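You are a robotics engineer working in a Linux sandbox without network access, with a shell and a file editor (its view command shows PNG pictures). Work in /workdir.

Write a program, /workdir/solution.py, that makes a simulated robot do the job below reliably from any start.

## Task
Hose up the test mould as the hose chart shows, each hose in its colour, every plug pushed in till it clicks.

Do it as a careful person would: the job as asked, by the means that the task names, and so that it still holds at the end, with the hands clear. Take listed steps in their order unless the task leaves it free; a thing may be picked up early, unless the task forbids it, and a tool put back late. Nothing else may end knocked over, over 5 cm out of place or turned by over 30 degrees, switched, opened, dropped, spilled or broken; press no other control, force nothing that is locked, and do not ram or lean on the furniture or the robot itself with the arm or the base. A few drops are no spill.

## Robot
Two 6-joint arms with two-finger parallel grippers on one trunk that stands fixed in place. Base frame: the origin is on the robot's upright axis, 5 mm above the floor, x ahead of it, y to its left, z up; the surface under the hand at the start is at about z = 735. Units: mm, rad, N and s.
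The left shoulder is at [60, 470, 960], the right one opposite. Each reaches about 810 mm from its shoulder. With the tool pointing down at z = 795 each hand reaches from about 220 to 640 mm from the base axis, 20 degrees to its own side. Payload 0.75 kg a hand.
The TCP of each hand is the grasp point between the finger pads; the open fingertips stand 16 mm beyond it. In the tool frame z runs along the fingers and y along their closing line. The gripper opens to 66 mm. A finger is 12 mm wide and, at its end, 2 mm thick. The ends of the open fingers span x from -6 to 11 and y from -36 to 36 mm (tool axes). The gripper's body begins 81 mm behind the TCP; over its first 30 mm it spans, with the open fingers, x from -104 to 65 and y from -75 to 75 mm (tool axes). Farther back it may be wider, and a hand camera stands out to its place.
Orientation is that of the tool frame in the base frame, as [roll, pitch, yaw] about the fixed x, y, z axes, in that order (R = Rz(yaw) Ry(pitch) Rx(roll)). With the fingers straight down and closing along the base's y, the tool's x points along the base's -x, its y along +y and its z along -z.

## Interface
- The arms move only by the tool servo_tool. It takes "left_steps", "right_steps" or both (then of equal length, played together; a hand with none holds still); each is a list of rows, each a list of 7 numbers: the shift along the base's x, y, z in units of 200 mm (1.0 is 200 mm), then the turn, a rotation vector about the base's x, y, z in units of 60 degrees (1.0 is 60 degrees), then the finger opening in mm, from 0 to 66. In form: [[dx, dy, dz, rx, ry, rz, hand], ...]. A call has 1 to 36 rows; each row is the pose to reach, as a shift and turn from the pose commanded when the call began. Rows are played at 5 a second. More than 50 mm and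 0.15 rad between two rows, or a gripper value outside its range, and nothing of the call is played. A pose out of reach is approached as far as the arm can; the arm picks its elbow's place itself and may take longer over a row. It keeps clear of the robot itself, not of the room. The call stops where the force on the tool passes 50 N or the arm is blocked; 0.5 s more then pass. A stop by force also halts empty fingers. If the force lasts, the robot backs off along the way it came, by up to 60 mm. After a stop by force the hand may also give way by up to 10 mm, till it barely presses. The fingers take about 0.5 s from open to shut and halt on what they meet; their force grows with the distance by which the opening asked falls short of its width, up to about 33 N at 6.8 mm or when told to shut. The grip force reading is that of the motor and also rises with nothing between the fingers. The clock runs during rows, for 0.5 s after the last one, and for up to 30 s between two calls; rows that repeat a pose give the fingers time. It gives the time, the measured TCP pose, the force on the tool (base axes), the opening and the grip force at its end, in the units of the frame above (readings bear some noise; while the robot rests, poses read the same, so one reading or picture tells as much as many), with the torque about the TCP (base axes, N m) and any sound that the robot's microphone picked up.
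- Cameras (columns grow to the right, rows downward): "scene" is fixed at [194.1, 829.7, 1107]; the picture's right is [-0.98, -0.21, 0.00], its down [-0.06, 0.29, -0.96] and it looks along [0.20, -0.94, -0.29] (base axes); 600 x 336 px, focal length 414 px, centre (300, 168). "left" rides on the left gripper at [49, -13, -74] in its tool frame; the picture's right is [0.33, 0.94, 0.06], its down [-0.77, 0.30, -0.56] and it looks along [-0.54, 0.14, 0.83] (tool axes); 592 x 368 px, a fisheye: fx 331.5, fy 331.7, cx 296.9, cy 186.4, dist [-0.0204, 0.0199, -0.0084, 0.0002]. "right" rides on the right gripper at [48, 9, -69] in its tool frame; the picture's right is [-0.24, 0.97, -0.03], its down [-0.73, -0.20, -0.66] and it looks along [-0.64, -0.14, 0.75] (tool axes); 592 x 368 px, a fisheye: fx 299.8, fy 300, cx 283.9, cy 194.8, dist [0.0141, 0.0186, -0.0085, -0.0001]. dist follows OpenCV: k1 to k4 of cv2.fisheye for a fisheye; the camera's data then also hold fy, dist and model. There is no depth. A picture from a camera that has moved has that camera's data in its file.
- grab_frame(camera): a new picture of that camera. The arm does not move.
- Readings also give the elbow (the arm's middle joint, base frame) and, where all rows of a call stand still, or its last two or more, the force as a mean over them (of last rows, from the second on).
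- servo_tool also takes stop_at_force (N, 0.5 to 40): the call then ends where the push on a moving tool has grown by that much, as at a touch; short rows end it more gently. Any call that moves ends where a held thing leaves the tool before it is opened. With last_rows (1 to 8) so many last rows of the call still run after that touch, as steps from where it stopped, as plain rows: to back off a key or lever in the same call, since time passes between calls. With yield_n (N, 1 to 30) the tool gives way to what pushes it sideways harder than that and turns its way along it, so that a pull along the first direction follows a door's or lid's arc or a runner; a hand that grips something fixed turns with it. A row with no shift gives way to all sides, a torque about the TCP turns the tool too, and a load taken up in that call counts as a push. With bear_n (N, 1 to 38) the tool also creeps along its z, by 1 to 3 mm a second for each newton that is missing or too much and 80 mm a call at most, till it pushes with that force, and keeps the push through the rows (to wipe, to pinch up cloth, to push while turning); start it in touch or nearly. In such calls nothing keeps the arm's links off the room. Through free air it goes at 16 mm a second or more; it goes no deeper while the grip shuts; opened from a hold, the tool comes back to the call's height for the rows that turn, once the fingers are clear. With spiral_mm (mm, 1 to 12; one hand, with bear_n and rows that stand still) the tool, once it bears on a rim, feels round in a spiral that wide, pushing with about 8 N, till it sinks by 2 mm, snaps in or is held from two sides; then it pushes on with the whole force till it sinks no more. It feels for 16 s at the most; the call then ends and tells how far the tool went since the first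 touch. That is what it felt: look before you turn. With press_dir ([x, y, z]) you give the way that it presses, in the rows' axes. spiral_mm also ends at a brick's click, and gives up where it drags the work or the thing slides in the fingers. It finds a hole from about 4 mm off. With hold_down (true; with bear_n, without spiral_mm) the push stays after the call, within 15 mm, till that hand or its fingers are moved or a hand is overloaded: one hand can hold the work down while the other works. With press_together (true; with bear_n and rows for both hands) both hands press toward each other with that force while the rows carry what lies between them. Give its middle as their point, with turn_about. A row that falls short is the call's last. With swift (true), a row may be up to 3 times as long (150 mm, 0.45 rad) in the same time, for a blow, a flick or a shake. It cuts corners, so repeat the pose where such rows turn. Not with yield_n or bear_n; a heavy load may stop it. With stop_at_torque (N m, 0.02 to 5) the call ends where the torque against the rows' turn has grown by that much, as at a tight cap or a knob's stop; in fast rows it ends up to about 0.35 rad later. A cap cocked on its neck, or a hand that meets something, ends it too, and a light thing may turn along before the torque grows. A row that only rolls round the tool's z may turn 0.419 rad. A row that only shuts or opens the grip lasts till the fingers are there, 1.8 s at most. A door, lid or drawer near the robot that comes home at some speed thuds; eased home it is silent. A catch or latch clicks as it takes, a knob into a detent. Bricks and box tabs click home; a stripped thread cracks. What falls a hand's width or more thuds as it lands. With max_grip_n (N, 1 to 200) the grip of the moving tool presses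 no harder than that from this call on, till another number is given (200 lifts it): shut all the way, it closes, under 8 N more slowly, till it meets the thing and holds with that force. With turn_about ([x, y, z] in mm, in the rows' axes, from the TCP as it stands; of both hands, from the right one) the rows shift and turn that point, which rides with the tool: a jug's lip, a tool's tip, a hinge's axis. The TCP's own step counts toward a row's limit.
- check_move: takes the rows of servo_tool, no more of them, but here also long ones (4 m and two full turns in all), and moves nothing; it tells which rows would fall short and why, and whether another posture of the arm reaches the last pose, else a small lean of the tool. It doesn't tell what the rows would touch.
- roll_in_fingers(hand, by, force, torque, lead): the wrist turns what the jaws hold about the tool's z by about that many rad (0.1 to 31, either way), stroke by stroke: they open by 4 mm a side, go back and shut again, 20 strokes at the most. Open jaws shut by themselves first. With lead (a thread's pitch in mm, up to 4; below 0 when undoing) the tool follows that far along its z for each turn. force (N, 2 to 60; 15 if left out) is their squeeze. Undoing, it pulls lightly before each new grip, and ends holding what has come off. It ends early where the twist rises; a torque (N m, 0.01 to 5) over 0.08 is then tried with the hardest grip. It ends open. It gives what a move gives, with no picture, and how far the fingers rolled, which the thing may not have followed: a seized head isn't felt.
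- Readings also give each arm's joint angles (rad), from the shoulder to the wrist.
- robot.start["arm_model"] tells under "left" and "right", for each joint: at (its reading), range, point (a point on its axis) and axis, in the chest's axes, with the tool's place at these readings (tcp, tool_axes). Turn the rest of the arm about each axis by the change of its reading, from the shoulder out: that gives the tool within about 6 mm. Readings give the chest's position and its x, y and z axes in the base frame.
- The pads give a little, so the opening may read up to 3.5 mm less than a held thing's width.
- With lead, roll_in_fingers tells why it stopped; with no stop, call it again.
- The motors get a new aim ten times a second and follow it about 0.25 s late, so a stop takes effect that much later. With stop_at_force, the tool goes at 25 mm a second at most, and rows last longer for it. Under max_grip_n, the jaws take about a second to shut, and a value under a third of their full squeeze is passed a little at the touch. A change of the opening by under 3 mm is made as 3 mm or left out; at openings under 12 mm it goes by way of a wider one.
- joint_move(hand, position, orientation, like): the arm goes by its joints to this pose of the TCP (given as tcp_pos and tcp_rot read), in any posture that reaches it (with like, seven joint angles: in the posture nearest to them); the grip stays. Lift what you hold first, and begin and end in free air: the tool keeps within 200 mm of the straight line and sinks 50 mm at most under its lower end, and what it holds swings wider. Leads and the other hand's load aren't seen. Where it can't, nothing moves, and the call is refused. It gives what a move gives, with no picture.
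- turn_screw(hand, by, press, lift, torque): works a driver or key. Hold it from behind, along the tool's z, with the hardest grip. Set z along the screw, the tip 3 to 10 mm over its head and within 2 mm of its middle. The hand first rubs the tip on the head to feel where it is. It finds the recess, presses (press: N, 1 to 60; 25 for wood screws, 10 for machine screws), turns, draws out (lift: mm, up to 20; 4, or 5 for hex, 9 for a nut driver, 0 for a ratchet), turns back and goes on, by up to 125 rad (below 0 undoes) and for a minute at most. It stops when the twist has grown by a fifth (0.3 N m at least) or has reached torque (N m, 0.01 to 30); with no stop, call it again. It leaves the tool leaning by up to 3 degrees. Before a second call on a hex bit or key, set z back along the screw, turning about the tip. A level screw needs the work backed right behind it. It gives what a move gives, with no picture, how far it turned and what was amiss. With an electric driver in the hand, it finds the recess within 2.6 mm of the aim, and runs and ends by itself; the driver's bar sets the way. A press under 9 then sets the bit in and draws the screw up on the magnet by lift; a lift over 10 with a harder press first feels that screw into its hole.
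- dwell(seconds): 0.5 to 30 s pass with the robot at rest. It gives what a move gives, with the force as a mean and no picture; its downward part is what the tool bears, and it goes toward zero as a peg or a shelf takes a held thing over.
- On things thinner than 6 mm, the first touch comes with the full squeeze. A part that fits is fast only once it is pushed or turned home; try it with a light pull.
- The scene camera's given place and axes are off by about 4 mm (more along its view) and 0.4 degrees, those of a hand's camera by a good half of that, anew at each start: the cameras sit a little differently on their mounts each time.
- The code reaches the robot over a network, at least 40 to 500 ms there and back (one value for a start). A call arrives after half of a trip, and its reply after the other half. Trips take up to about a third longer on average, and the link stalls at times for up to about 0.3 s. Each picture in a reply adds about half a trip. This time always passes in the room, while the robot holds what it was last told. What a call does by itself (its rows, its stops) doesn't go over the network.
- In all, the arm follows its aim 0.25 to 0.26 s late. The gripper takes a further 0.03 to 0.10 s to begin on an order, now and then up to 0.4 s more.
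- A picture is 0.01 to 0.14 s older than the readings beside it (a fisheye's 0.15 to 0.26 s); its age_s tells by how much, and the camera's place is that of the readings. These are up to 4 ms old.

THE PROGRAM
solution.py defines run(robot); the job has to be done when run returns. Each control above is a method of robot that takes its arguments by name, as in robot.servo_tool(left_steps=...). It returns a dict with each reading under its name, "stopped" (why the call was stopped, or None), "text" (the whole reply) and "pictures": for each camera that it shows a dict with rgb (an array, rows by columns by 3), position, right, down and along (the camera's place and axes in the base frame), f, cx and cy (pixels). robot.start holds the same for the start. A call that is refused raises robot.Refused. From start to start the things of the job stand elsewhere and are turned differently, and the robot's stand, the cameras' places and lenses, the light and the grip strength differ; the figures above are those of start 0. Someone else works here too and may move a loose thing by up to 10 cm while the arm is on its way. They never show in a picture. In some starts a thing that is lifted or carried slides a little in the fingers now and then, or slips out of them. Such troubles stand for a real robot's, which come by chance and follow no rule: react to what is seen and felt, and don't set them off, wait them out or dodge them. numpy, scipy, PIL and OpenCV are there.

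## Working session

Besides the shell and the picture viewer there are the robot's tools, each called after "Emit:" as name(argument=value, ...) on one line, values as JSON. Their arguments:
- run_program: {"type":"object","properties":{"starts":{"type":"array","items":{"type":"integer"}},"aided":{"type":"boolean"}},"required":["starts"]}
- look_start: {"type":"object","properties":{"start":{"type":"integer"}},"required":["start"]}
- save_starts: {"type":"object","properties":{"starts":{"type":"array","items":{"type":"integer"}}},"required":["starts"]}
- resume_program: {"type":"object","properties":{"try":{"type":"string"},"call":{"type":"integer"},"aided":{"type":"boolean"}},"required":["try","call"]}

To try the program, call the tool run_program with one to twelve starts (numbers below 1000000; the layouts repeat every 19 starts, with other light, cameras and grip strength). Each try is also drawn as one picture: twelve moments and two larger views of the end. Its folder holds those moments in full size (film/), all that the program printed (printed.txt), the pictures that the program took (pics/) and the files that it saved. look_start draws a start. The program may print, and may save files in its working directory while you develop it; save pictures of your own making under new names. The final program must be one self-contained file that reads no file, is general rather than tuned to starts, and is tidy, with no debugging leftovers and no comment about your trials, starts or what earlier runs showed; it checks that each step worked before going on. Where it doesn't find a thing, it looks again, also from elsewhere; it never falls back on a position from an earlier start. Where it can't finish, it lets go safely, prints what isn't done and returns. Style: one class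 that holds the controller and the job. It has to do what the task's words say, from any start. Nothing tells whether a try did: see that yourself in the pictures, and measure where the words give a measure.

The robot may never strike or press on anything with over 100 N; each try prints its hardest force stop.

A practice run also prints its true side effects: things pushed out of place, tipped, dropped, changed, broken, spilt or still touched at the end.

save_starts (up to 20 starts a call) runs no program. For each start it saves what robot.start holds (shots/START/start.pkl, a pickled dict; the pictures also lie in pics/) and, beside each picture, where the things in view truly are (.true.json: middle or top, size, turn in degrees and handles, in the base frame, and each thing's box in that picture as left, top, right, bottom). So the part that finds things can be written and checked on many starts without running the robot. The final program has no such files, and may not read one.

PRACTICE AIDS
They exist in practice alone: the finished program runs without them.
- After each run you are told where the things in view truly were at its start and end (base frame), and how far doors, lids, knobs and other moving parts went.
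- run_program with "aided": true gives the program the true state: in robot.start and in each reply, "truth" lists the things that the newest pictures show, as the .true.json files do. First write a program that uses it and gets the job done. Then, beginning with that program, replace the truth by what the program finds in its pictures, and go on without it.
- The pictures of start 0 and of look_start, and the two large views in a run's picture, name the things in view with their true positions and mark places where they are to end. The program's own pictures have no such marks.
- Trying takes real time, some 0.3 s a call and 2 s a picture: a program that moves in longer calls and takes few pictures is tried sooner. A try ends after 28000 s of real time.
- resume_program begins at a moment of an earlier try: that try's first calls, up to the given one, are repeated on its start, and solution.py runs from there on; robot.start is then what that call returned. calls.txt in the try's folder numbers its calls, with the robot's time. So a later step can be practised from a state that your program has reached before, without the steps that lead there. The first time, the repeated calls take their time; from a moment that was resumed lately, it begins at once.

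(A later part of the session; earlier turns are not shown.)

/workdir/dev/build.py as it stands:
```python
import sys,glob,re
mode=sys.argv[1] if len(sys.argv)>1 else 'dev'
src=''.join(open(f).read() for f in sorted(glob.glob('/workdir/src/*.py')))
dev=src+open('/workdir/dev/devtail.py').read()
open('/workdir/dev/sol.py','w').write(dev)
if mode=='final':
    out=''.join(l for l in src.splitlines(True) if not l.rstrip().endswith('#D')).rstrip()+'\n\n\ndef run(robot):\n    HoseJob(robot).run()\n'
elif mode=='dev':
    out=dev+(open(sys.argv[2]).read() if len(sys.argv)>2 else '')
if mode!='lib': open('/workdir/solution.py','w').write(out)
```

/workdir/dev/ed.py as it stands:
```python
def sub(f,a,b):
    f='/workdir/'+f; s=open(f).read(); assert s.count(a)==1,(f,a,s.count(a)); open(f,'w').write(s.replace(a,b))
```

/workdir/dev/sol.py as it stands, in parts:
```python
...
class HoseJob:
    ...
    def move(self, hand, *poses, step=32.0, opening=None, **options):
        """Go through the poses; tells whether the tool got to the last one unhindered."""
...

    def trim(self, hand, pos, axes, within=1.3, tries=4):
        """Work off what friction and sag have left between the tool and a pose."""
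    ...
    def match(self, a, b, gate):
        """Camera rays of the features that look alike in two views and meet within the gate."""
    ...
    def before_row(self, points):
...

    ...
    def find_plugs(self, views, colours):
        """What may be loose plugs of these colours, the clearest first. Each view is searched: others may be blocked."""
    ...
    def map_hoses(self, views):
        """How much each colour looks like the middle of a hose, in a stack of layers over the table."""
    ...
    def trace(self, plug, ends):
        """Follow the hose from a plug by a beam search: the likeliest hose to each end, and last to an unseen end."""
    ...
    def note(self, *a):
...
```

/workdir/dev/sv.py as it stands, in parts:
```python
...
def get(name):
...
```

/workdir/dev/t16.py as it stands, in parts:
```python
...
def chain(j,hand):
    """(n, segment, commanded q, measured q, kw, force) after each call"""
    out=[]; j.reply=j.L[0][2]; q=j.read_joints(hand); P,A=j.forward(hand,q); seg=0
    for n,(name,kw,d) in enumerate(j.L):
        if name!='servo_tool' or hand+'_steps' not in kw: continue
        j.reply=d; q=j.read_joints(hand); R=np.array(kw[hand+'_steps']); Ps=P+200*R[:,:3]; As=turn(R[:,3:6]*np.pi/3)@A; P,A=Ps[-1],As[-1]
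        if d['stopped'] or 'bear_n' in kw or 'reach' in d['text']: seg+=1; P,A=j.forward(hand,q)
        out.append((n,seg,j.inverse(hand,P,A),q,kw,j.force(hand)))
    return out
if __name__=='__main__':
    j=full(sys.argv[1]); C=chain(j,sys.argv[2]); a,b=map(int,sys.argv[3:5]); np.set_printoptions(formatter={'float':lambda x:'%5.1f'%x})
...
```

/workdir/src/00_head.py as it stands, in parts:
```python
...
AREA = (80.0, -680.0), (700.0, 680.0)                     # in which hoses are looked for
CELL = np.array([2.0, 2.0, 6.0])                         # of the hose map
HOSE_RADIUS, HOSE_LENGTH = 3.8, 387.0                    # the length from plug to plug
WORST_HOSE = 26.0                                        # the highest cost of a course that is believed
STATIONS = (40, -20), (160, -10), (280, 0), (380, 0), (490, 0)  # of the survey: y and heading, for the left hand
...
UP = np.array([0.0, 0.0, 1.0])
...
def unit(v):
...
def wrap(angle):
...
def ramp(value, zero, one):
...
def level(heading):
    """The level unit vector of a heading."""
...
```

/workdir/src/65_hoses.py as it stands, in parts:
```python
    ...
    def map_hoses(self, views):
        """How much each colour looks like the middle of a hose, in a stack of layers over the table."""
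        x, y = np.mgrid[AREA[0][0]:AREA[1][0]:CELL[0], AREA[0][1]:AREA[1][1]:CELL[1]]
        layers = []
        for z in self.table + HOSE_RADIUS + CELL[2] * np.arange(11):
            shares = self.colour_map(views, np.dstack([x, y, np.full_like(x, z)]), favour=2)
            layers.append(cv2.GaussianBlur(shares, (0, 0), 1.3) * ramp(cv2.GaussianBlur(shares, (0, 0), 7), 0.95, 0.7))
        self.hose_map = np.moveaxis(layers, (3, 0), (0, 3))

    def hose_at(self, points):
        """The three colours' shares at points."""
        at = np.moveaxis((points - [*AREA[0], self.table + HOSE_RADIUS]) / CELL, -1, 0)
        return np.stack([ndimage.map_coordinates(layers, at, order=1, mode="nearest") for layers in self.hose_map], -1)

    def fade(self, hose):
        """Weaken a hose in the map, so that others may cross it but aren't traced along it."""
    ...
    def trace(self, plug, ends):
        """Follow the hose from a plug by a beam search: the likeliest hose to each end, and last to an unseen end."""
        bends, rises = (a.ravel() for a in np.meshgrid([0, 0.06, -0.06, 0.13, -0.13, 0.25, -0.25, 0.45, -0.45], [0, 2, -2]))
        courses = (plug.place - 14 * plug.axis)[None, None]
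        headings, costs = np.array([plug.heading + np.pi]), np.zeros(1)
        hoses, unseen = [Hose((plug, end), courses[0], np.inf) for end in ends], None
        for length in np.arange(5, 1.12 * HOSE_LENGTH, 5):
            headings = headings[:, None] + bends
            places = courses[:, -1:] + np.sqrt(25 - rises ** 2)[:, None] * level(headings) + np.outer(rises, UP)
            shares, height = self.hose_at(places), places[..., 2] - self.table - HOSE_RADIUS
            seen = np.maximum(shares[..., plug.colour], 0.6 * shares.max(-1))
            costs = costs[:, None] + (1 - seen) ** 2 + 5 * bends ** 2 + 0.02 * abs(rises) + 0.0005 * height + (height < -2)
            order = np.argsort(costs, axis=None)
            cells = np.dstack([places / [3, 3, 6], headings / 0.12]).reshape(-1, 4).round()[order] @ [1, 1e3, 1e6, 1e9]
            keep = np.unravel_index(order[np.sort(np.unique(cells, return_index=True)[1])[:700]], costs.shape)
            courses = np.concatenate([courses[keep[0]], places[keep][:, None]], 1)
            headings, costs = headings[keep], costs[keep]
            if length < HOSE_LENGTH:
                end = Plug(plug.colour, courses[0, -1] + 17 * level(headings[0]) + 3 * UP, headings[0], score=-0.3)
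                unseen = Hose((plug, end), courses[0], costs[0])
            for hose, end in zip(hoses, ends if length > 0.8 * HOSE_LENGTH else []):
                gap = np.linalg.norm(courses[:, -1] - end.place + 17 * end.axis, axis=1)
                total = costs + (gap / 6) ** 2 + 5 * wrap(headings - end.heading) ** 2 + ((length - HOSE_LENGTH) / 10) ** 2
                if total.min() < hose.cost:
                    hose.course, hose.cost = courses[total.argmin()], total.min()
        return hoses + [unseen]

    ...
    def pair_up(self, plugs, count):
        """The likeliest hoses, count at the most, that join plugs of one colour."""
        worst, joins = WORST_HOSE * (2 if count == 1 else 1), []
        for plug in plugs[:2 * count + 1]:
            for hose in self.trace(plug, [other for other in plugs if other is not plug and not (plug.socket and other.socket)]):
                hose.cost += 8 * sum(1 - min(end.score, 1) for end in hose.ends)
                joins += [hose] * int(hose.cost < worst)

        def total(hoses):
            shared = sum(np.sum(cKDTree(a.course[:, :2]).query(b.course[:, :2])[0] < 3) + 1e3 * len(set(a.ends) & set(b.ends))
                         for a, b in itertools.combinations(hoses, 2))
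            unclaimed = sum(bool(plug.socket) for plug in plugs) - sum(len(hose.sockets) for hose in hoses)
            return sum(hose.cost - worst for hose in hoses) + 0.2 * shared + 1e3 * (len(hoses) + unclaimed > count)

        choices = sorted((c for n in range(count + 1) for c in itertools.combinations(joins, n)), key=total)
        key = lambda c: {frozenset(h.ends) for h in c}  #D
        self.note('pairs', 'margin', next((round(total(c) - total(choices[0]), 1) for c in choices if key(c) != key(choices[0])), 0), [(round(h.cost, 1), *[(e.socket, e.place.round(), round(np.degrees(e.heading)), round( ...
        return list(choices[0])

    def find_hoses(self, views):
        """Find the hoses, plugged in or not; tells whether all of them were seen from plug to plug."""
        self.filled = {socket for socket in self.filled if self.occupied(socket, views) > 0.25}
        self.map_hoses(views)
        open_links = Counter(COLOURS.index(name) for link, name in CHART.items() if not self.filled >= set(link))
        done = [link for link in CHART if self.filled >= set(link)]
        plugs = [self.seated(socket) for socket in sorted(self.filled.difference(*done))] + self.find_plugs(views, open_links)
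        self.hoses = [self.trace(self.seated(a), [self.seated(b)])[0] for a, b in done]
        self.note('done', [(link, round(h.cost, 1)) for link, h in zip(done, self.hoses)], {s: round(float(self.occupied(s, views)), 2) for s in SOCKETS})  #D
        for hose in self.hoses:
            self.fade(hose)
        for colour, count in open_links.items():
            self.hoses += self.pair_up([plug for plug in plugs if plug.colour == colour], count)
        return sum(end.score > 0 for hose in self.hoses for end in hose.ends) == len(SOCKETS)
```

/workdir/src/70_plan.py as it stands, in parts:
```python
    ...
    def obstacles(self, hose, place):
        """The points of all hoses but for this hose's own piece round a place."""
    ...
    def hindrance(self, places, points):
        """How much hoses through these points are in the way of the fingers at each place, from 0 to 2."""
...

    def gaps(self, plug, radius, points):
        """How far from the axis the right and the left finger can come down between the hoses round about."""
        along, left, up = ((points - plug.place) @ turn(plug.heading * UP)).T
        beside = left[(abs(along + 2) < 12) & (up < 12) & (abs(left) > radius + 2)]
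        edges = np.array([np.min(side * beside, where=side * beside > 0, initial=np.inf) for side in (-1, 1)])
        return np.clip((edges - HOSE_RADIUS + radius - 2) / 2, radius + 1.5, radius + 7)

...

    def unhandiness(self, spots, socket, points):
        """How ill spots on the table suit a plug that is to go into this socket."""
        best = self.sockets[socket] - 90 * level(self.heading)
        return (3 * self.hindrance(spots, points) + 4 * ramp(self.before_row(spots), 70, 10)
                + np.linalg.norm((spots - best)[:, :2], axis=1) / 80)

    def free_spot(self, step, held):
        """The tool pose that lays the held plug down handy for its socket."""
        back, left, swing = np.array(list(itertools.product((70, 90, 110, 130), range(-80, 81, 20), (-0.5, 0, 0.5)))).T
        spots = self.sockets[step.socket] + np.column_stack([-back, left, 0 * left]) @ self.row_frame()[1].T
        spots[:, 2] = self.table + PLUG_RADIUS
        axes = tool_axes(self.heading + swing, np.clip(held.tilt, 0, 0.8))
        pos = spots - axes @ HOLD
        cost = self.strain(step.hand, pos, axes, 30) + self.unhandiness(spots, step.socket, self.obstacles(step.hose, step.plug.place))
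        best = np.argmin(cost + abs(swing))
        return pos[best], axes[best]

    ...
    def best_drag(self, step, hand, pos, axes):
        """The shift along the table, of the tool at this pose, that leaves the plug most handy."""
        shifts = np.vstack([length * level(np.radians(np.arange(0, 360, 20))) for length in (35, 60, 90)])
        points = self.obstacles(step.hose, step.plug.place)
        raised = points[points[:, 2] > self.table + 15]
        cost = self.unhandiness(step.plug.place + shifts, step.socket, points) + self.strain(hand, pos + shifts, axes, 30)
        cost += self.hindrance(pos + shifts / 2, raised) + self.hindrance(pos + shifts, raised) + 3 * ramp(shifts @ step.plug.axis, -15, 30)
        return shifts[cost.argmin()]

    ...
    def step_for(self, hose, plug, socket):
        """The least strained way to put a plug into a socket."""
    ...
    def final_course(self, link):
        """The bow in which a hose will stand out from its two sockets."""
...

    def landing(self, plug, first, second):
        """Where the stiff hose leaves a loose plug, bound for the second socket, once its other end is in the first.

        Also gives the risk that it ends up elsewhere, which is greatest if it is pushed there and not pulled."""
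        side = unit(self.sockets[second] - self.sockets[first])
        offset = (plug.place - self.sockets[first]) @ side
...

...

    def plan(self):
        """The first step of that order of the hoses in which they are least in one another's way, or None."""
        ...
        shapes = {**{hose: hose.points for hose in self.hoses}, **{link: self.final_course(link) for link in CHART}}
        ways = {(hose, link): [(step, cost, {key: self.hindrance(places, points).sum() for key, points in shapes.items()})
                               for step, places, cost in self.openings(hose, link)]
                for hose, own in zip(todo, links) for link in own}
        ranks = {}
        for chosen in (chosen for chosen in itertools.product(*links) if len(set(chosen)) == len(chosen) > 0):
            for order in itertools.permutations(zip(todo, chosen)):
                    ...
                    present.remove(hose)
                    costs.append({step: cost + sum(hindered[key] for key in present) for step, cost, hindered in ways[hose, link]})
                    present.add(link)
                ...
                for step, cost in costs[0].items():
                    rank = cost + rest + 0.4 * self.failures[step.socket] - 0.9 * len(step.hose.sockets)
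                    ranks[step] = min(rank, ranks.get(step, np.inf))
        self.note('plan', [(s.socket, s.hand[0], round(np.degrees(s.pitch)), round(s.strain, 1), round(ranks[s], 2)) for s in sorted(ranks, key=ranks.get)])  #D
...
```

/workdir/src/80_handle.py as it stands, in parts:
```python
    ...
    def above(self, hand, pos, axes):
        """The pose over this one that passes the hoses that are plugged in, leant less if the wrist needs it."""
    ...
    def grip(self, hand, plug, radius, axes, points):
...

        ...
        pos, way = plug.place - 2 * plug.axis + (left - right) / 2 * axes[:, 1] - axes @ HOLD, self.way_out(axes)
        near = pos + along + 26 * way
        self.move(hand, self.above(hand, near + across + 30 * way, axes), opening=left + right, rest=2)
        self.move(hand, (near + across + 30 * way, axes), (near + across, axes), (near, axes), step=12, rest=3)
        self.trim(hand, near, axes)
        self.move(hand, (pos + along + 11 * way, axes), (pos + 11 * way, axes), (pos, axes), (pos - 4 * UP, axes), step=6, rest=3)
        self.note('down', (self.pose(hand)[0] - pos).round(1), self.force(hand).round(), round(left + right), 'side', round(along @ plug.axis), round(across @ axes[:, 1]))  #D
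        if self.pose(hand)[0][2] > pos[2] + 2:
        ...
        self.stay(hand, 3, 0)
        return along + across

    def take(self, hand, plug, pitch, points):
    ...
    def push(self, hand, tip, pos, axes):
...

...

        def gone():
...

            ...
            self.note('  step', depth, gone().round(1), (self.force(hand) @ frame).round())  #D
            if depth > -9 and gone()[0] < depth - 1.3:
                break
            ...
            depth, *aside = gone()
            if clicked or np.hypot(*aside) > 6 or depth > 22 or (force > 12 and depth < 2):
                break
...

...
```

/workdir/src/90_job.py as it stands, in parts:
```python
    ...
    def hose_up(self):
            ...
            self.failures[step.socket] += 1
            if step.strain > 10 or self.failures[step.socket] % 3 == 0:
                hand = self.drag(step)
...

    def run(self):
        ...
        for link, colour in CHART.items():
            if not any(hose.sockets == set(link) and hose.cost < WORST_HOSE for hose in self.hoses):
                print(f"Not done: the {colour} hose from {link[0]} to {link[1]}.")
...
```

View /workdir/w/a.png

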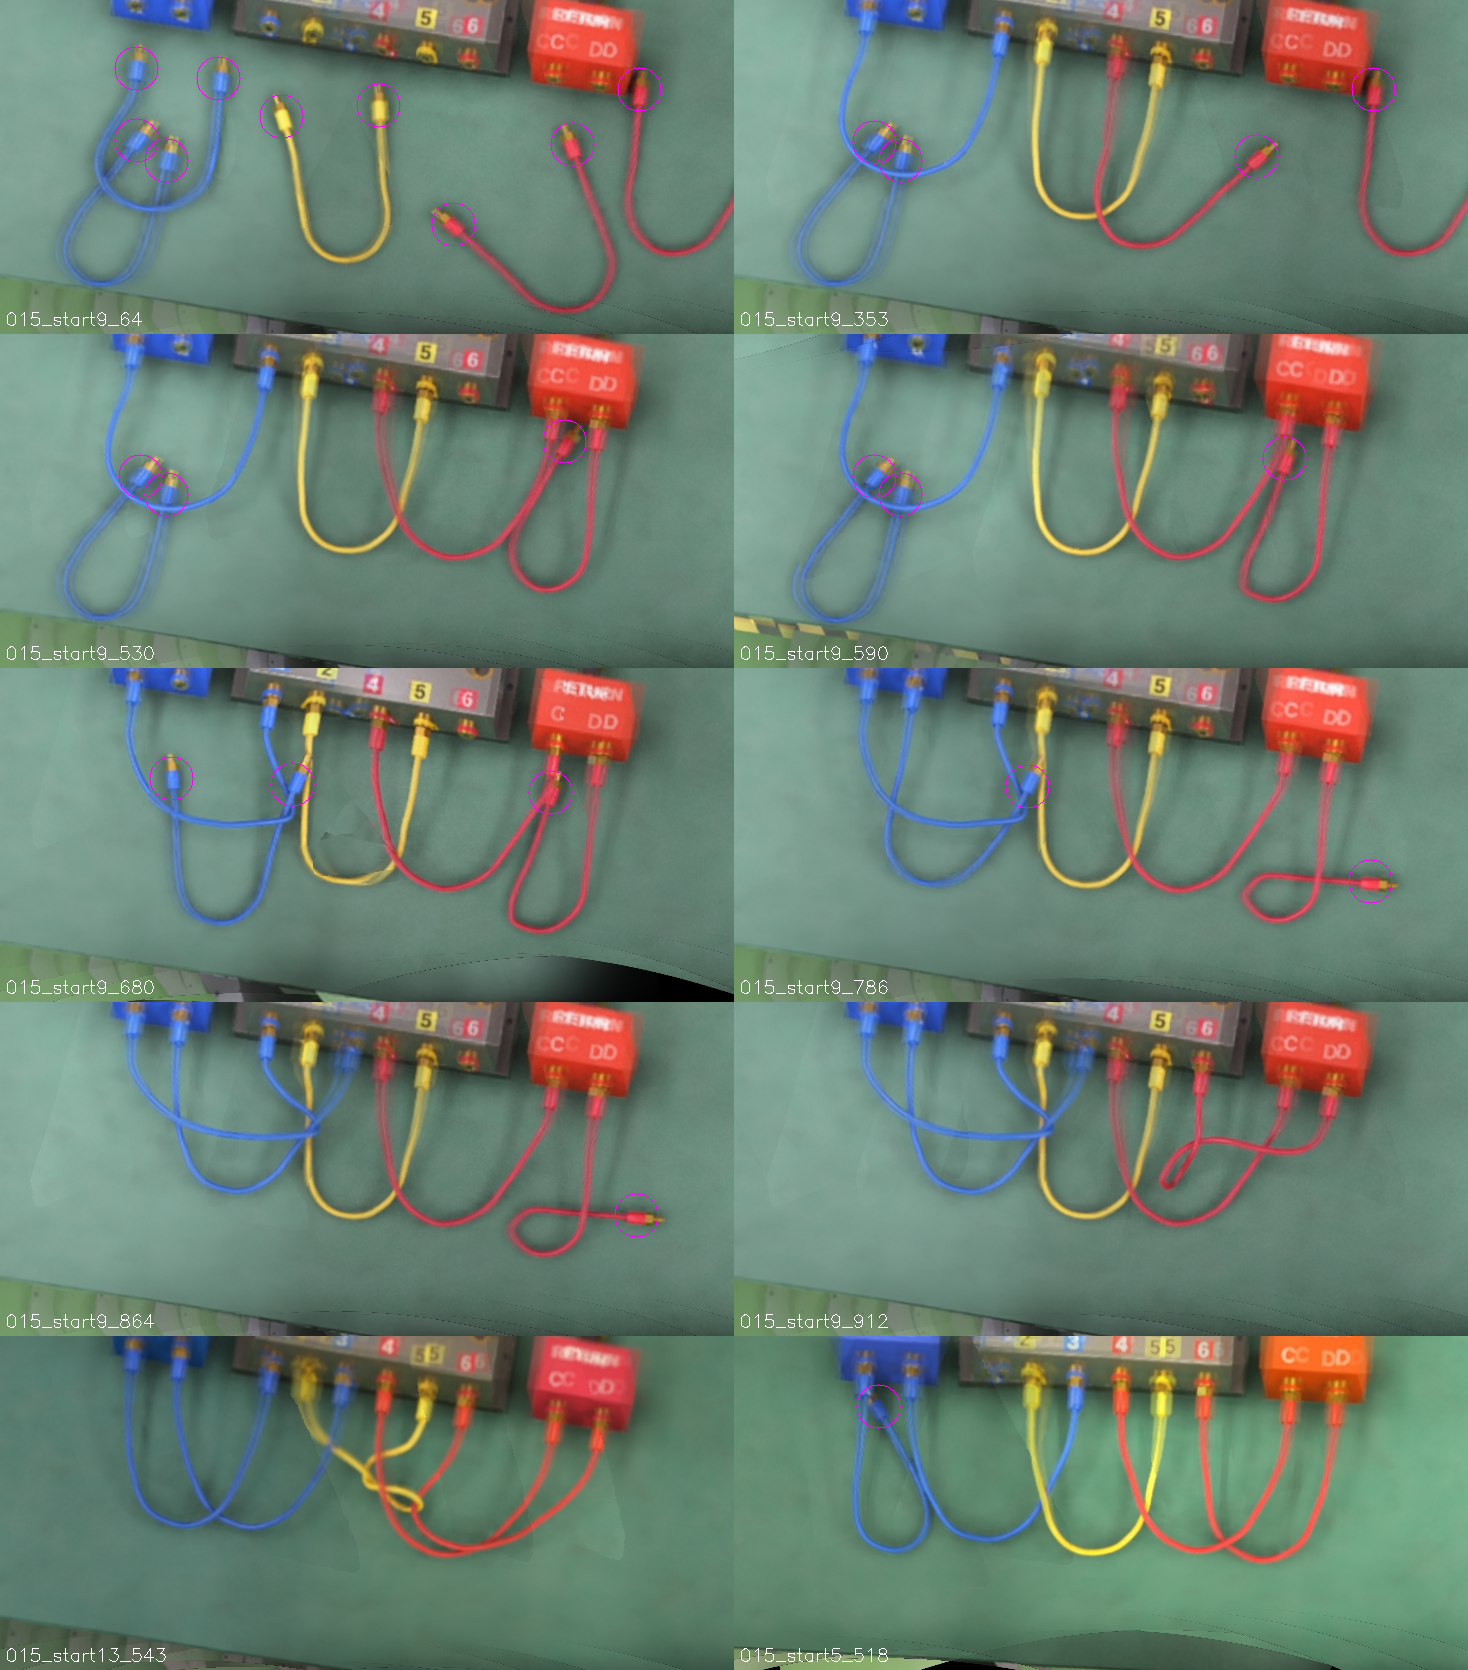

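```bash
cd /workdir && cat > dev/t40.py <<'E'
from sv import *
j,V=get(sys.argv[1]); c=int(sys.argv[2]); j.map_hoses(V); C=j.find_plugs(V,[c])
for p in C[:7]: print(p.place.round(),round(np.degrees(p.heading)),round(p.score,2),[round(h.cost,1) for h in j.trace(p,C[:5])])
print(j.table,[p.place.round() for p in j.P if p.colour==c])
im=np.hstack([j.hose_map[c,:,:,k][::-1,::-1][60:,100:330] for k in (0,1,2,4)]); cv2.imwrite('w/a.png',cv2.resize((im*255).astype(np.uint8),None,fx=1.5,fy=1.5))
E
python3 dev/t40.py 015_start9_64 0; grep -m1 ' cal ' runs/015_start9/log.txt; grep -m1 ' row ' runs/015_start9/log.txt
cat > dev/t41.py <<'E'
import glob,re,sys,numpy as np
np.set_printoptions(precision=1,suppress=True,linewidth=200)
S=[];F=[]
for f in [f for a in sys.argv[1:] for f in sorted(glob.glob(f'runs/{a}_*/log.txt'))]:
    D=[];st=None
    for l in open(f):
        m=re.match(r'\[(\d+) \d+\] +(step|lean|pushed) (\S+) (?:\d+ )?\[(.*?)\]',l)
        if not m: continue
        g=np.array(m[4].split(),float)
        if m[2]=='step': st=g
        elif m[2]=='lean': D.append(g[0])
        else:
            (S if m[3]=='True' else F).append((f.split('/')[1],m[1],st,np.array(D))); D=[]
print(len(S),len(F))
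for k,f in enumerate((3,6,9,12,15,19,23,27)): print(f,np.percentile([s[3][k] for s in S if len(s[3])>k],[0,5,25,50,100]))
print('aside at touch',np.percentile([s[2] for s in S],[0,5,50,95,100],0).T)
for f in F: print(*f)
E
python3 dev/t41.py 015
```

```text
[495. 156. 752.] -6 1.03 [222.7, 94.9, 56.5, 5.7, 5.3]
[397. 220. 749.] -13 1.0 [361.8, 744.1, 533.5, 121.1, 23.6]
[421. 256. 750.] -35 0.99 [52.1, 440.4, 505.8, 271.7, 13.9]
[510. 256. 750.] -7 0.96 [5.8, 133.3, 266.0, 232.5, 5.6]
747.6692582018987 [array([417., 257., 756.]), array([394., 221., 756.]), array([504., 257., 756.]), array([491., 158., 756.])]
[64 138] cal [334 341 141  95  57 382 325 258 181  87 276 304 312 244 330 117 224  39 105 181 386 348 297 303 301 175 176 138 197 294]
[64 138] row [516.08 -19.7  792.48 -48.07  -0.06  49.63 103.43  56.  ] [0.44 0.38 0.49 0.52 0.56 0.59 0.57 0.51 0.58 0.45]
40 13
3 [1.  1.8 3.2 3.9 7.2]
6 [1.4 2.  5.4 6.4 8.4]
9 [ 2.8  6.8  7.5  8.  10.2]
12 [ 2.9  7.9  8.8  9.5 11.9]
15 [ 3.   8.7 10.1 10.8 14.6]
19 [10.2 10.7 12.4 13.2 16.3]
23 [13.3 13.5 14.1 14.9 18.2]Traceback (most recent call last):
  File "/workdir/dev/t41.py", line 15, in <module>
    for k,f in enumerate((3,6,9,12,15,19,23,27)): print(f,np.percentile([s[3][k] for s in S if len(s[3])>k],[0,5,25,50,100]))
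                                                          ~~~~~~~~~~~~~^^^^^^^^^^^^^^^^^^^^^^^^^^^^^^^^^^^^^^^^^^^^^^^^^^^^^
    return _quantile_unchecked(
        a, q, axis, out, overwrite_input, method, keepdims, weights)
    return _ureduce(a,
                    func=_quantile_ureduce_func,
    ...<5 lines>...
                    overwrite_input=overwrite_input,
                    method=method)
    r = func(a, **kwargs)
    result = _quantile(arr,
                       quantiles=q,
    ...<2 lines>...
                       out=out,
                       weights=wgt)
    slices_having_nans = np.isnan(arr[-1, ...])
                                  ~~~^^^^^^^^^
IndexError: index -1 is out of bounds for axis 0 with size 0
```

View /workdir/w/a.png

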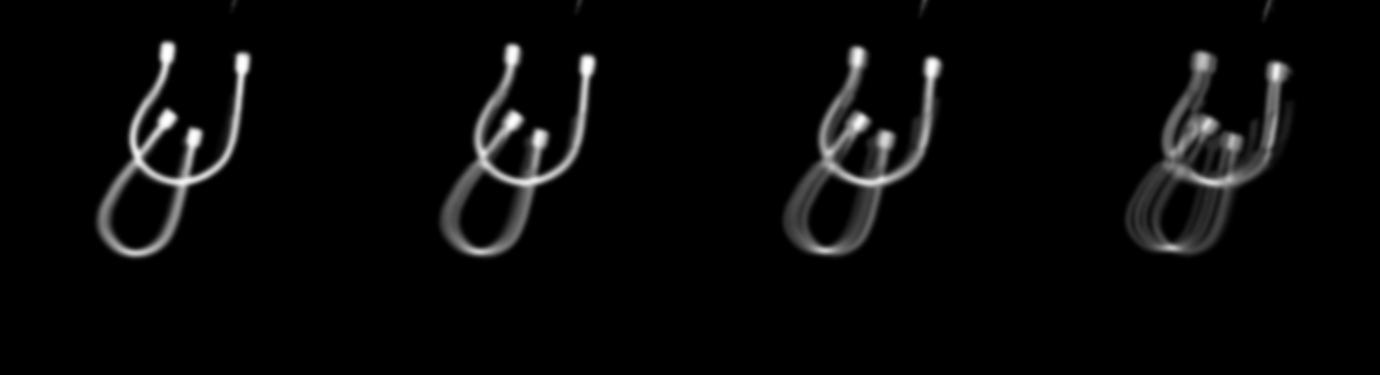

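```bash
cd /workdir && sed -i 's/(3,6,9,12,15,19,23,27)/(15,)/' dev/t41.py && python3 dev/t41.py 015 && python3 - <<'E'
import sys; sys.path.insert(0,'/workdir/dev')
from ed import sub
sub('src/65_hoses.py','''            cells = np.dstack([places / [3, 3, 6], headings / 0.12]).reshape(-1, 4).round()[order] @ [1, 1e3, 1e6, 1e9]
''','''            coarse = 2.0 ** np.digitize(costs - costs.min(), [0.6, 1.5])       # so that weaker branches stay in the beam
            cells = ((np.dstack([places / [3, 3, 8], headings / 0.12]) / coarse[..., None]).round() @ [1e1, 1e4, 1e7, 1e10] + coarse).flat[order]
''')
sub('src/65_hoses.py','self.table + HOSE_RADIUS + CELL[2] * np.arange(11)','self.table + LOWEST_LAYER + CELL[2] * np.arange(12)')
sub('src/65_hoses.py','[*AREA[0], self.table + HOSE_RADIUS]','[*AREA[0], self.table + LOWEST_LAYER]')
sub('src/65_hoses.py','0.0005 * height + (height < -2)','0.0005 * abs(height) + (height < -9)')
sub('src/00_head.py','CELL = np.array([2.0, 2.0, 6.0])                         #','CELL, LOWEST_LAYER = np.array([2.0, 2.0, 6.0]), -3.0     #')
E
python3 dev/build.py lib; python3 dev/t40.py 015_start9_64 0; sed -n '/^\[38[5-9] /,/^\[406 /p' runs/015_start9/log.txt | grep -v '>>' | cut -c1-120 | head -24
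```

```text
40 13
15 [1.  1.8 3.2 3.9 7.2]
aside at touch [[-0.2  0.5  2.5  3.5  4.1]
 [-2.  -1.1  0.2  0.5  1.3]
 [-1.9 -1.1 -0.5  0.2  0.5]]
015_start5 200 [-0.5  0.9 -1.3] [-0.5 -0.4 -0.4 -0.3]
015_start5 452 [ 0.9  0.2 -0.2] [1.1 1.3 1.8 1.9]
015_start9 404 [3.2 1.2 0.3] [ 3.4  3.5  3.5  3.6  3.6  3.6  3.7  4.  10.8 10.8 12.2]
015_start9 420 [ 1.6  1.9 -1.3] [1.7 1.8 1.8 1.8]
015_start9 441 [ 1.9  0.8 -0.5] [2.  2.1 2.  2.1 2.1 2.3 2.3 2.4 2.5 2.5 2.9]
015_start9 462 [ 2.2  1.  -0.2] [2.2 2.3 2.4 2.5 2.6 2.6 2.7 2.8 2.8 2.5 3.3]
015_start9 627 [-14.8  30.7 -12.6] []
015_start9 645 [-5.5  0.8 -3.5] [-1.8  1.8  2.   2.6  2.7  3.   2.8  3.   6.   6.1  6.1]
015_start9 658 [-6.7 -3.4 -0.6] [-2.9 -1.1 -0.4  0.1]
015_start9 669 [-7.  -4.1  0.7] [-5.1 -2.2 -1.  -0.9]
015_start9 825 [ -9.1  26.8 -13.3] []
015_start9 835 [  6.1  20.6 -11.3] []
015_start9 845 [ 4.7 19.9 -7.8] []
[495. 156. 752.] -6 1.03 [69.1, 33.3, 31.7, 5.7, 5.1]
[397. 220. 749.] -13 1.0 [120.4, 30.1, 8.2, 83.9, 7.7]
[421. 256. 750.] -35 0.99 [40.3, 9.0, 37.2, 94.6, 8.5]
[510. 256. 750.] -7 0.96 [6.3, 31.3, 34.4, 19.0, 5.5]
747.6692582018987 [array([417., 257., 756.]), array([394., 221., 756.]), array([504., 257., 756.]), array([491., 158., 756.])]
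[386 896] VIEW bore [1.37, 0.0, 11.02] 0.2622 2
[387 896] inspect 16.2 [ 3.6 -0.6 -0. ] [1.  0.1] 0.49
[387 896] bore [0.  0.2 1. ] 0.84
[388 898]   step -16 [-17.1   1.7  -0.8] [-5. -4.  1.]
[389 901]   step -9 [-8.4  0.3 -0.5] [-5. -3.  2.]
[390 902]   step -4 [-4.8  0.9 -0.6] [-5. -4.  2.]
[391 904]   step 0 [ 0.4 -1.5 -0. ] [-4. -4.  1.]
[392 906]   step 2 [2.3 0.4 0.1] [-5. -4.  2.]
[393 908]   step 4 [3.2 1.2 0.3] [-5. -2.  1.]
[394 910]   lean 3 [3.4 1.4 0.1] [0.2 0.2 0.2] [-8. -5.  2.] 16.2
[395 912]   lean 6 [3.5 1.5 0.1] [ 0.2  0.  -0.1] [-11.  -2.   2.] 16.2
[396 914]   lean 9 [3.5 1.4 0. ] [-0.1  0.2  0.1] [-16.  -4.   2.] 16.2
[397 916]   lean 12 [3.6 1.5 0. ] [-0.1  0.2  0.1] [-16.  -1.   3.] 16.2
[398 918]   lean 15 [ 3.6  1.5 -0.1] [-0.1  0.2  0.1] [-20.  -4.   3.] 16.2
[399 920]   lean 19 [ 3.6  1.9 -0.2] [-0.1  0.2  0.2] [-22.  -1.   3.] 16.2
[400 922]   lean 23 [ 3.7  1.9 -0.3] [-0.1  0.2  0.2] [-30.  -6.   3.] 16.2
[401 924]   lean 27 [ 4.   1.5 -0.5] [-0.3  0.1  0.2] [-31.  -3.   3.] 16.2
[402 926]   lean 31 [10.8  1.4  2. ] [ 0.1 -0.5  0.2] [-28.  -1.  -2.] 14.2
[403 928]   lean 35 [10.8  2.3  2. ] [-0.3 -0.2  0.4] [-0.  1.  0.] 14.2
[404 930]   lean 39 [12.2  2.3  1.2] [-0.5 -0.1  0.2] [-1. -1. -0.] 14.2
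[404 930] pushed False 39 [12.2  2.3  1.2]
[407 937] VIEW bore [-2.14, -0.04, 11.94] 0.2632 2
[408 937] inspect 14.2 [-10.6  -0.3   0.7] [1.8 1.3] 0.44
[409 941] VIEW bore [7.75, 0.05, 7.78] 0.2865 2
```

```bash
cd /workdir && python3 - <<'E'
import sys; sys.path.insert(0,'/workdir/dev')
from ed import sub
s=open('src/70_plan.py').read()
a=s.index('    def landing'); b=s.index('    def plan(')
s=s[:a]+'''    def slide(self, plug, first, second):
        """How the stiff hose slides a loose plug, bound for the second socket, as its other end goes into the first.

        Gives the last part of that way, and how far the plug is pushed (below zero: pulled)."""
        side = unit(self.sockets[second] - self.sockets[first])
        offset = (plug.place - self.sockets[first]) @ side
        offsets = np.linspace(np.clip(offset, 25, 260), np.clip(offset, *REST_SPAN), 12)
        way = self.sockets[first] + np.outer(offsets, side) - np.outer(np.interp(offsets, REST_SPAN, [50, 100]), level(self.heading))
        return way, offsets[-1] - offset

    def openings(self, hose, link, shapes):
        """The steps with which a hose can be begun for a link, each with its cost and what each other hose adds to that."""
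        swept = np.cross(hose.course[:-1] - hose.course[0], hose.course[1:] - hose.course[0])[:, 2].sum()
        sockets = link if swept > 0 else link[::-1]                  # so that the bow is not turned over
        if any(end.socket not in ("", socket) for end, socket in zip(hose.ends, sockets)):
            sockets = sockets[::-1]
        for (plug, other), (first, second) in ((hose.ends, sockets), (hose.ends[::-1], sockets[::-1])):
            if plug.socket:
                continue
            step = self.step_for(hose, plug, first)
            cost = 2 * ramp(step.strain, 3, 10) + ramp(plug.score, 0.8, 0)
            added = {key: self.trouble(plug.place, first, points) for key, points in shapes.items()}
            if not other.socket:
                way, pushed = self.slide(other, first, second)
                cost += 0.8 * ramp(pushed, 40, 200) + abs(pushed) / 1000
                for key, points in shapes.items():
                    snag = self.hindrance(way, points).max() * (1 if self.is_raised(points) else 0.3)
                    added[key] += self.trouble(way[-1], second, points) + snag * np.interp(pushed, [-80, -20, 20, 80], [0.5, 0, 0, 1.2])
            yield step, cost, added

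'''+s[b:]
s=s.replace('''        ways = {(hose, link): [(step, cost, {key: self.hindrance(places, points).sum() for key, points in shapes.items()})
                               for step, places, cost in self.openings(hose, link)]
                for hose, own in zip(todo, links) for link in own}
''','''        ways = {(hose, link): list(self.openings(hose, link, shapes)) for hose, own in zip(todo, links) for link in own}
''').replace("sum(hindered[key] for key in present) for step, cost, hindered in","sum(added[key] for key in present) for step, cost, added in")
s=s.replace('''    def gaps(self''','''    def is_raised(self, points):
        return np.median(points[:, 2]) > self.table + 20

    def entangles(self, place, socket, points):
        """Would a plug from this place be taken from under a hose's bow and over its side, winding the two together?"""
        x, y, _ = (points - place).T
        way = np.linspace(place, self.sockets[socket] - 70 * level(self.heading), 40)
        return abs(wrap(np.diff(np.arctan2(y, x))).sum()) > np.pi and cKDTree(points[:, :2]).query(way[:, :2])[0].min() < 8

    def trouble(self, place, socket, points):
        """How much a hose through these points is in the way of taking a plug from a place to its socket."""
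        return self.hindrance(place[None], points)[0] + self.entangles(place, socket, points) * (2.2 if self.is_raised(points) else 0.6)

    def gaps(self''')
s=s.replace('''    def unhandiness(self, spots, socket, points):
        """How ill spots on the table suit a plug that is to go into this socket."""
        best = self.sockets[socket] - 90 * level(self.heading)
        return (3 * self.hindrance(spots, points) + 4 * ramp(self.before_row(spots), 70, 10)
                + np.linalg.norm((spots - best)[:, :2], axis=1) / 80)
''','''    def is_penned(self, step, place):
        return any(self.entangles(place, step.socket, hose.points) for hose in self.hoses if len(hose.sockets) == 2)

    def unhandiness(self, step, spots):
        """How ill spots on the table suit the plug of a step."""
        best = self.sockets[step.socket] - 90 * level(self.heading)
        return (3 * self.hindrance(spots, self.obstacles(step.hose, step.plug.place)) + [4 * self.is_penned(step, spot) for spot in spots]
                + 4 * ramp(self.before_row(spots), 70, 10) + np.linalg.norm((spots - best)[:, :2], axis=1) / 80)
''').replace("self.unhandiness(spots, step.socket, self.obstacles(step.hose, step.plug.place))","self.unhandiness(step, spots)").replace("self.unhandiness(step.plug.place + shifts, step.socket, points)","self.unhandiness(step, step.plug.place + shifts)").replace("(35, 60, 90)","(35, 60, 90, 120)")
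open('src/70_plan.py','w').write(s)
sub('src/00_head.py','WORST_HOSE =','REST_SPAN = 120.0, 185.0                                 # how far aside of a seated plug the other one comes to rest\nWORST_HOSE =')
sub('src/90_job.py','''            if step.strain > 10 or self.failures[step.socket] % 3 == 0:''','''            tries = self.failures[step.socket]
            if step.strain > 10 or tries % 3 == 0 or (tries == 1 and self.is_penned(step, step.plug.place)):''')
sub('src/90_job.py','if not any(hose.sockets == set(link) and hose.cost < WORST_HOSE for hose in self.hoses):','if not self.filled >= set(link):')
sub('src/65_hoses.py','''        for hose in self.hoses:
            self.fade(hose)''','''        for hose, link in zip(self.hoses, done):
            if hose.cost > 2 * WORST_HOSE:
                hose.course = self.final_course(link)
            self.fade(hose)''')
sub('src/80_handle.py','(force > 12 and depth < 2):','(force > 12 and depth < 2) or (force > 19 and depth < 5):')
sub('src/80_handle.py','if depth > -9 and gone()[0] < depth - 1.3:','if (depth > -9 and gone()[0] < depth - 1.3) or (depth > -16 and np.hypot(*gone()[1:]) > 6):')
sub('src/80_handle.py','''        near = pos + along + 26 * way
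        self.move(hand, self.above(hand, near + across + 30 * way, axes), opening=left + right, rest=2)
        self.move(hand, (near + across + 30 * way, axes), (near + across, axes), (near, axes), step=12, rest=3)
        self.trim(hand, near, axes)
        self.move(hand, (pos + along + 11 * way, axes), (pos + 11 * way, axes), (pos, axes), (pos - 4 * UP, axes), step=6, rest=3)
''','''        out, near = along + across, pos + 25 * way
        if np.linalg.norm(across) < 8:
            near += along                                            # a hose that hangs low is pushed along lower down
        self.move(hand, self.above(hand, pos + out + 55 * way, axes), opening=left + right, rest=2)
        self.move(hand, (pos + out + 55 * way, axes), (pos + out + 25 * way, axes), (near, axes), step=12, rest=3)
        self.trim(hand, near, axes)
        if out.any():
            self.move(hand, (near - 13 * way, axes), (pos + 12 * way, axes), step=6, rest=3)
        self.move(hand, (pos + 10 * way, axes), (pos, axes), (pos - 4 * UP, axes), step=6, rest=3)
''')
sub('src/80_handle.py','        return along + across\n','        return out\n')
E
python3 dev/build.py lib;  python3 dev/t37.py '015*' -p | cut -c1-250
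```

```text
015_start13_114 [('6', 'r', 15, 0.0, 2.05), ('3', 'l', 30, 1.3, 2.3), ('B', 'l', 15, 0.0, 2.3), ('2', 'r', 15, 1.0, 2.37)]
015_start13_161 ('false', 'yellow', 8.7, [((426.0, -243.0), 1.15, 4), ((390.0, -181.0), 0.59, None)]) [('5', 'r', 10, 0.1, 3.93), ('A', 'l', 15, 0.0, 4.67), ('1', 'l', 20, 0.2, 4.68), ('3', 'l', 30, 1.3, 5.18)]
015_start13_205 [('2', 'r', 25, 0.9, 3.54), ('3', 'l', 30, 1.3, 4.08), ('B', 'l', 15, 0.0, 4.08), ('A', 'l', 15, 0.0, 5.13)]
015_start13_252 [('3', 'l', 30, 1.4, 1.44), ('4', 'r', 5, 0.6, 1.58), ('B', 'l', 15, 0.0, 2.13), ('A', 'l', 15, 0.0, 2.5)]
015_start13_305 [('B', 'l', 15, 0.0, 0.47), ('1', 'l', 20, 0.2, 1.38), ('4', 'r', 5, 0.6, 1.5), ('A', 'l', 15, 0.0, 2.01)]
015_start13_353 [('1', 'l', 20, 0.2, 1.37), ('4', 'r', 5, 0.6, 1.49), ('A', 'l', 15, 0.0, 4.37), ('C', 'r', 5, 0.5, 7.06)]
015_start13_400 [('A', 'l', 15, 0.0, 0.3), ('4', 'r', 5, 0.6, 1.33), ('C', 'r', 5, 0.5, 6.84)]
015_start13_449 [('4', 'r', 5, 0.6, 1.31), ('C', 'r', 5, 0.5, 6.81)]
015_start13_494 [('C', 'r', 15, 0.0, 0.1)]
015_start13_543 []
015_start13_64 [('3', 'l', 30, 1.3, 1.85), ('B', 'l', 15, 0.0, 1.85), ('2', 'r', 25, 0.9, 1.85), ('5', 'r', 15, 0.0, 2.09)]
015_start5_112 [('B', 'l', 20, 0.2, 3.09), ('6', 'r', 5, 0.3, 3.41), ('2', 'r', 25, 0.5, 3.43), ('D', 'r', 5, 0.5, 3.66)]
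015_start5_161 [('6', 'r', 5, 0.3, 3.54), ('2', 'r', 25, 0.5, 3.57), ('1', 'l', 45, 13.8, 3.71), ('D', 'r', 5, 0.5, 3.79)]
015_start5_219 [('2', 'r', 25, 0.5, 3.98), ('1', 'l', 45, 14.0, 4.11), ('5', 'r', 15, 0.0, 4.62), ('C', 'r', 5, 0.5, 4.71)]
015_start5_267 [('2', 'r', 25, 0.5, 5.83), ('1', 'l', 45, 13.5, 5.97), ('5', 'r', 15, 0.0, 6.48), ('A', 'l', 15, 0.0, 7.02)]
015_start5_313 [('5', 'r', 15, 0.0, 4.18), ('1', 'l', 45, 14.0, 5.3), ('A', 'l', 15, 0.0, 6.34), ('4', 'r', 5, 0.3, 9.1)]
015_start5_362 [('1', 'l', 45, 14.1, 5.18), ('4', 'r', 5, 0.3, 5.3), ('A', 'l', 15, 0.0, 6.23), ('C', 'r', 5, 0.5, 8.37)]
015_start5_408 [('C', 'r', 15, 0.0, 1.81), ('1', 'l', 45, 14.1, 2.85), ('A', 'l', 15, 0.0, 3.9)]
015_start5_470 [('1', 'l', 45, 13.7, 2.16), ('A', 'l', 15, 0.0, 3.21)]
015_start5_518 [('1', 'l', 20, 20.2, 2.1)]
015_start5_550 [('1', 'l', 25, 0.2, -0.5)]
015_start5_595 []
015_start5_64 [('A', 'l', 20, 0.0, 3.37), ('6', 'r', 5, 0.3, 3.41), ('1', 'r', 30, 2.4, 3.52), ('D', 'r', 5, 0.5, 3.66)]
015_start8_113 [('2', 'l', 25, 0.8, 1.84), ('4', 'r', 20, 0.8, 2.74), ('D', 'r', 10, 0.1, 3.24), ('6', 'r', 15, 0.0, 3.24)]
015_start8_159 [('4', 'r', 20, 0.7, 2.74), ('3', 'l', 20, 0.6, 2.75), ('3', 'l', 15, 2.0, 3.02), ('D', 'r', 10, 0.1, 3.24)]
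015_start8_206 [('C', 'r', 15, 0.0, 1.81), ('3', 'l', 25, 0.5, 2.67), ('D', 'r', 10, 0.1, 2.87), ('3', 'l', 15, 2.0, 2.93)]
015_start8_253 [('3', 'l', 20, 0.6, 2.71), ('6', 'r', 15, 20.0, 2.92), ('3', 'l', 15, 2.0, 2.97), ('D', 'r', 10, 0.1, 4.1)]
015_start8_302 [('A', 'l', 15, 0.0, 4.32), ('6', 'r', 15, 20.0, 4.98), ('3', 'l', 20, 0.6, 5.04), ('D', 'r', 10, 0.1, 6.11)]
015_start8_348 [('6', 'r', 15, 20.0, 4.56), ('3', 'l', 25, 0.6, 4.61), ('D', 'r', 10, 0.1, 5.62), ('B', 'l', 15, 0.0, 11.51)]
015_start8_392 [('B', 'l', 15, 0.0, 1.02), ('6', 'r', 15, 20.0, 2.13), ('D', 'r', 10, 0.1, 3.31)]
015_start8_423 [('B', 'l', 15, 0.0, 1.42), ('6', 'r', 15, 20.0, 2.13), ('D', 'r', 10, 0.1, 3.31)]
015_start8_471 [('6', 'r', 15, 20.0, 2.13), ('D', 'r', 10, 0.1, 3.19)]
015_start8_516 [('6', 'r', 15, 0.0, -0.9)]
015_start8_562 []
015_start8_64 [('5', 'r', 5, 1.7, 2.77), ('C', 'r', 10, 0.1, 3.13), ('4', 'r', 15, 0.5, 3.23), ('C', 'r', 10, 0.1, 3.23)]
015_start9_133 [('2', 'l', 20, 0.1, 1.9), ('4', 'r', 10, 0.3, 2.88), ('3', 'l', 15, 0.8, 2.89), ('D', 'r', 10, 0.2, 2.91)]
015_start9_199 [('3', 'l', 15, 0.9, 2.85), ('4', 'r', 10, 0.3, 2.88), ('D', 'r', 10, 0.2, 2.9), ('D', 'r', 10, 0.1, 3.37)]
015_start9_263 [('A', 'l', 15, 0.0, 3.38), ('4', 'r', 10, 0.3, 4.37), ('D', 'r', 10, 0.2, 4.4), ('6', 'r', 10, 0.1, 4.86)]
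015_start9_308 [('4', 'r', 10, 0.3, 4.82), ('D', 'r', 10, 0.2, 4.84), ('3', 'l', 15, 0.9, 5.03), ('6', 'r', 10, 0.1, 5.31)]
015_start9_353 [('D', 'r', 10, 0.2, 3.8), ('C', 'r', 15, 0.0, 3.87), ('3', 'l', 15, 0.9, 4.02), ('6', 'r', 15, 20.1, 4.99)]
015_start9_481 [('6', 'r', 15, 20.0, 5.01), ('3', 'l', 15, 0.9, 5.1), ('D', 'r', 10, 0.2, 6.02), ('B', 'l', 10, 0.1, 8.94)]
015_start9_530 [('6', 'r', 15, 20.0, 5.83), ('3', 'l', 15, 0.9, 6.66), ('B', 'l', 10, 0.1, 10.53)]
015_start9_560 [('6', 'r', 15, 0.0, 3.92), ('3', 'l', 15, 1.0, 4.53), ('B', 'l', 10, 0.1, 8.54)]
015_start9_590 [('6', 'r', 20, 0.0, 4.74), ('3', 'l', 15, 0.9, 4.95), ('B', 'l', 10, 0.1, 8.74)]
015_start9_64 [('5', 'r', 25, 0.2, 2.79), ('2', 'l', 20, 0.0, 2.81), ('3', 'l', 15, 0.9, 2.88), ('D', 'r', 10, 0.2, 2.9)]
015_start9_680 [('6', 'r', 20, 0.0, 4.18), ('B', 'l', 15, 0.0, 4.34), ('3', 'l', 25, 0.3, 4.75)]
015_start9_711 [('6', 'r', 15, 0.0, 2.65), ('B', 'l', 15, 0.0, 2.76), ('3', 'l', 25, 0.3, 3.01)]
015_start9_742 [('B', 'l', 15, 0.0, 2.75), ('3', 'l', 25, 0.3, 3.09), ('6', 'r', 15, 0.0, 3.12)]
015_start9_786 ('margin', 0.1) [('3', 'l', 25, 0.3, 1.61), ('6', 'r', 15, 0.0, 2.6)]
015_start9_864 [('6', 'r', 15, 0.0, 0.7)]
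015_start9_912 []
time [11.67  0.92] cost [ 8.39 12.72 27.38 35.32] occ [0.89 0.91 0.97] [0.   0.01 0.22]
```

```bash
cd /workdir && python3 - <<'E'
import sys; sys.path.insert(0,'/workdir/dev')
from ed import sub
s=open('src/65_hoses.py').read()
a=s.index('        key = lambda c'); b=s.index('    def find_hoses')
s=s[:a]+'''        pairings = [{frozenset(end for end in hose.ends if end.score > 0.7) for hose in choice} for choice in choices]
        lead = next((total(choice) for choice, pairs in zip(choices, pairings) if pairs != pairings[0]), np.inf) - total(choices[0])
        self.note('pairs', 'margin', round(lead, 1), [(round(h.cost, 1), *[(e.socket, e.place.round(), round(np.degrees(e.heading)), round(e.score, 2)) for e in h.ends]) for h in choices[0]])  #D
        return choices[0], lead > 2.5 and sum(map(len, pairings[0])) == 2 * count

'''+s[b:]
s=s.replace("that join plugs of one colour.","that join plugs of one colour, and whether they are beyond doubt.")
a=s.index('        for colour, count in open_links.items():')
s=s[:a]+'''        found = [self.pair_up([plug for plug in plugs if plug.colour == colour], count) for colour, count in open_links.items()]
        self.hoses += [hose for hoses, _ in found for hose in hoses]
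        return all(sure for _, sure in found)
'''
s=s.replace("tells whether all of them were seen from plug to plug","tells whether all of them were clearly seen from plug to plug")
open('src/65_hoses.py','w').write(s)
sub('src/70_plan.py','''                    rank = cost + rest + 0.4 * self.failures[step.socket] - 0.9 * len(step.hose.sockets)
''','''                    fresh = 0 if step.hose.sockets else 0.9 + (step.plug.colour in begun)
                    rank = cost + rest + fresh + 0.4 * self.failures[step.socket]
''')
sub('src/70_plan.py','        ranks = {}\n','        ranks, begun = {}, {hose.ends[0].colour for hose in todo if hose.sockets}\n')
E
python3 dev/build.py dev; python3 dev/t37.py '015_start9_[36]*' -p | cut -c1-150
```

```text
015_start9_308 [('4', 'r', 10, 0.3, 5.72), ('D', 'r', 10, 0.2, 5.74), ('3', 'l', 15, 0.9, 5.93), ('6', 'r', 10, 0.1, 6.21)]
015_start9_353 [('C', 'r', 15, 0.0, 4.77), ('3', 'l', 15, 0.9, 4.92), ('D', 'r', 10, 0.2, 5.7), ('6', 'r', 15, 20.1, 6.89)]
015_start9_64 [('5', 'r', 25, 0.2, 3.69), ('2', 'l', 20, 0.0, 3.71), ('3', 'l', 15, 0.9, 3.78), ('D', 'r', 10, 0.2, 3.8)]
015_start9_680 [('6', 'r', 20, 0.0, 5.08), ('B', 'l', 15, 0.0, 5.24), ('3', 'l', 25, 0.3, 5.65)]
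time [8.54 1.  ] cost [ 8.62 11.84 12.73 12.74] occ [0.95 0.95 0.95] [0. 0. 0.]
```

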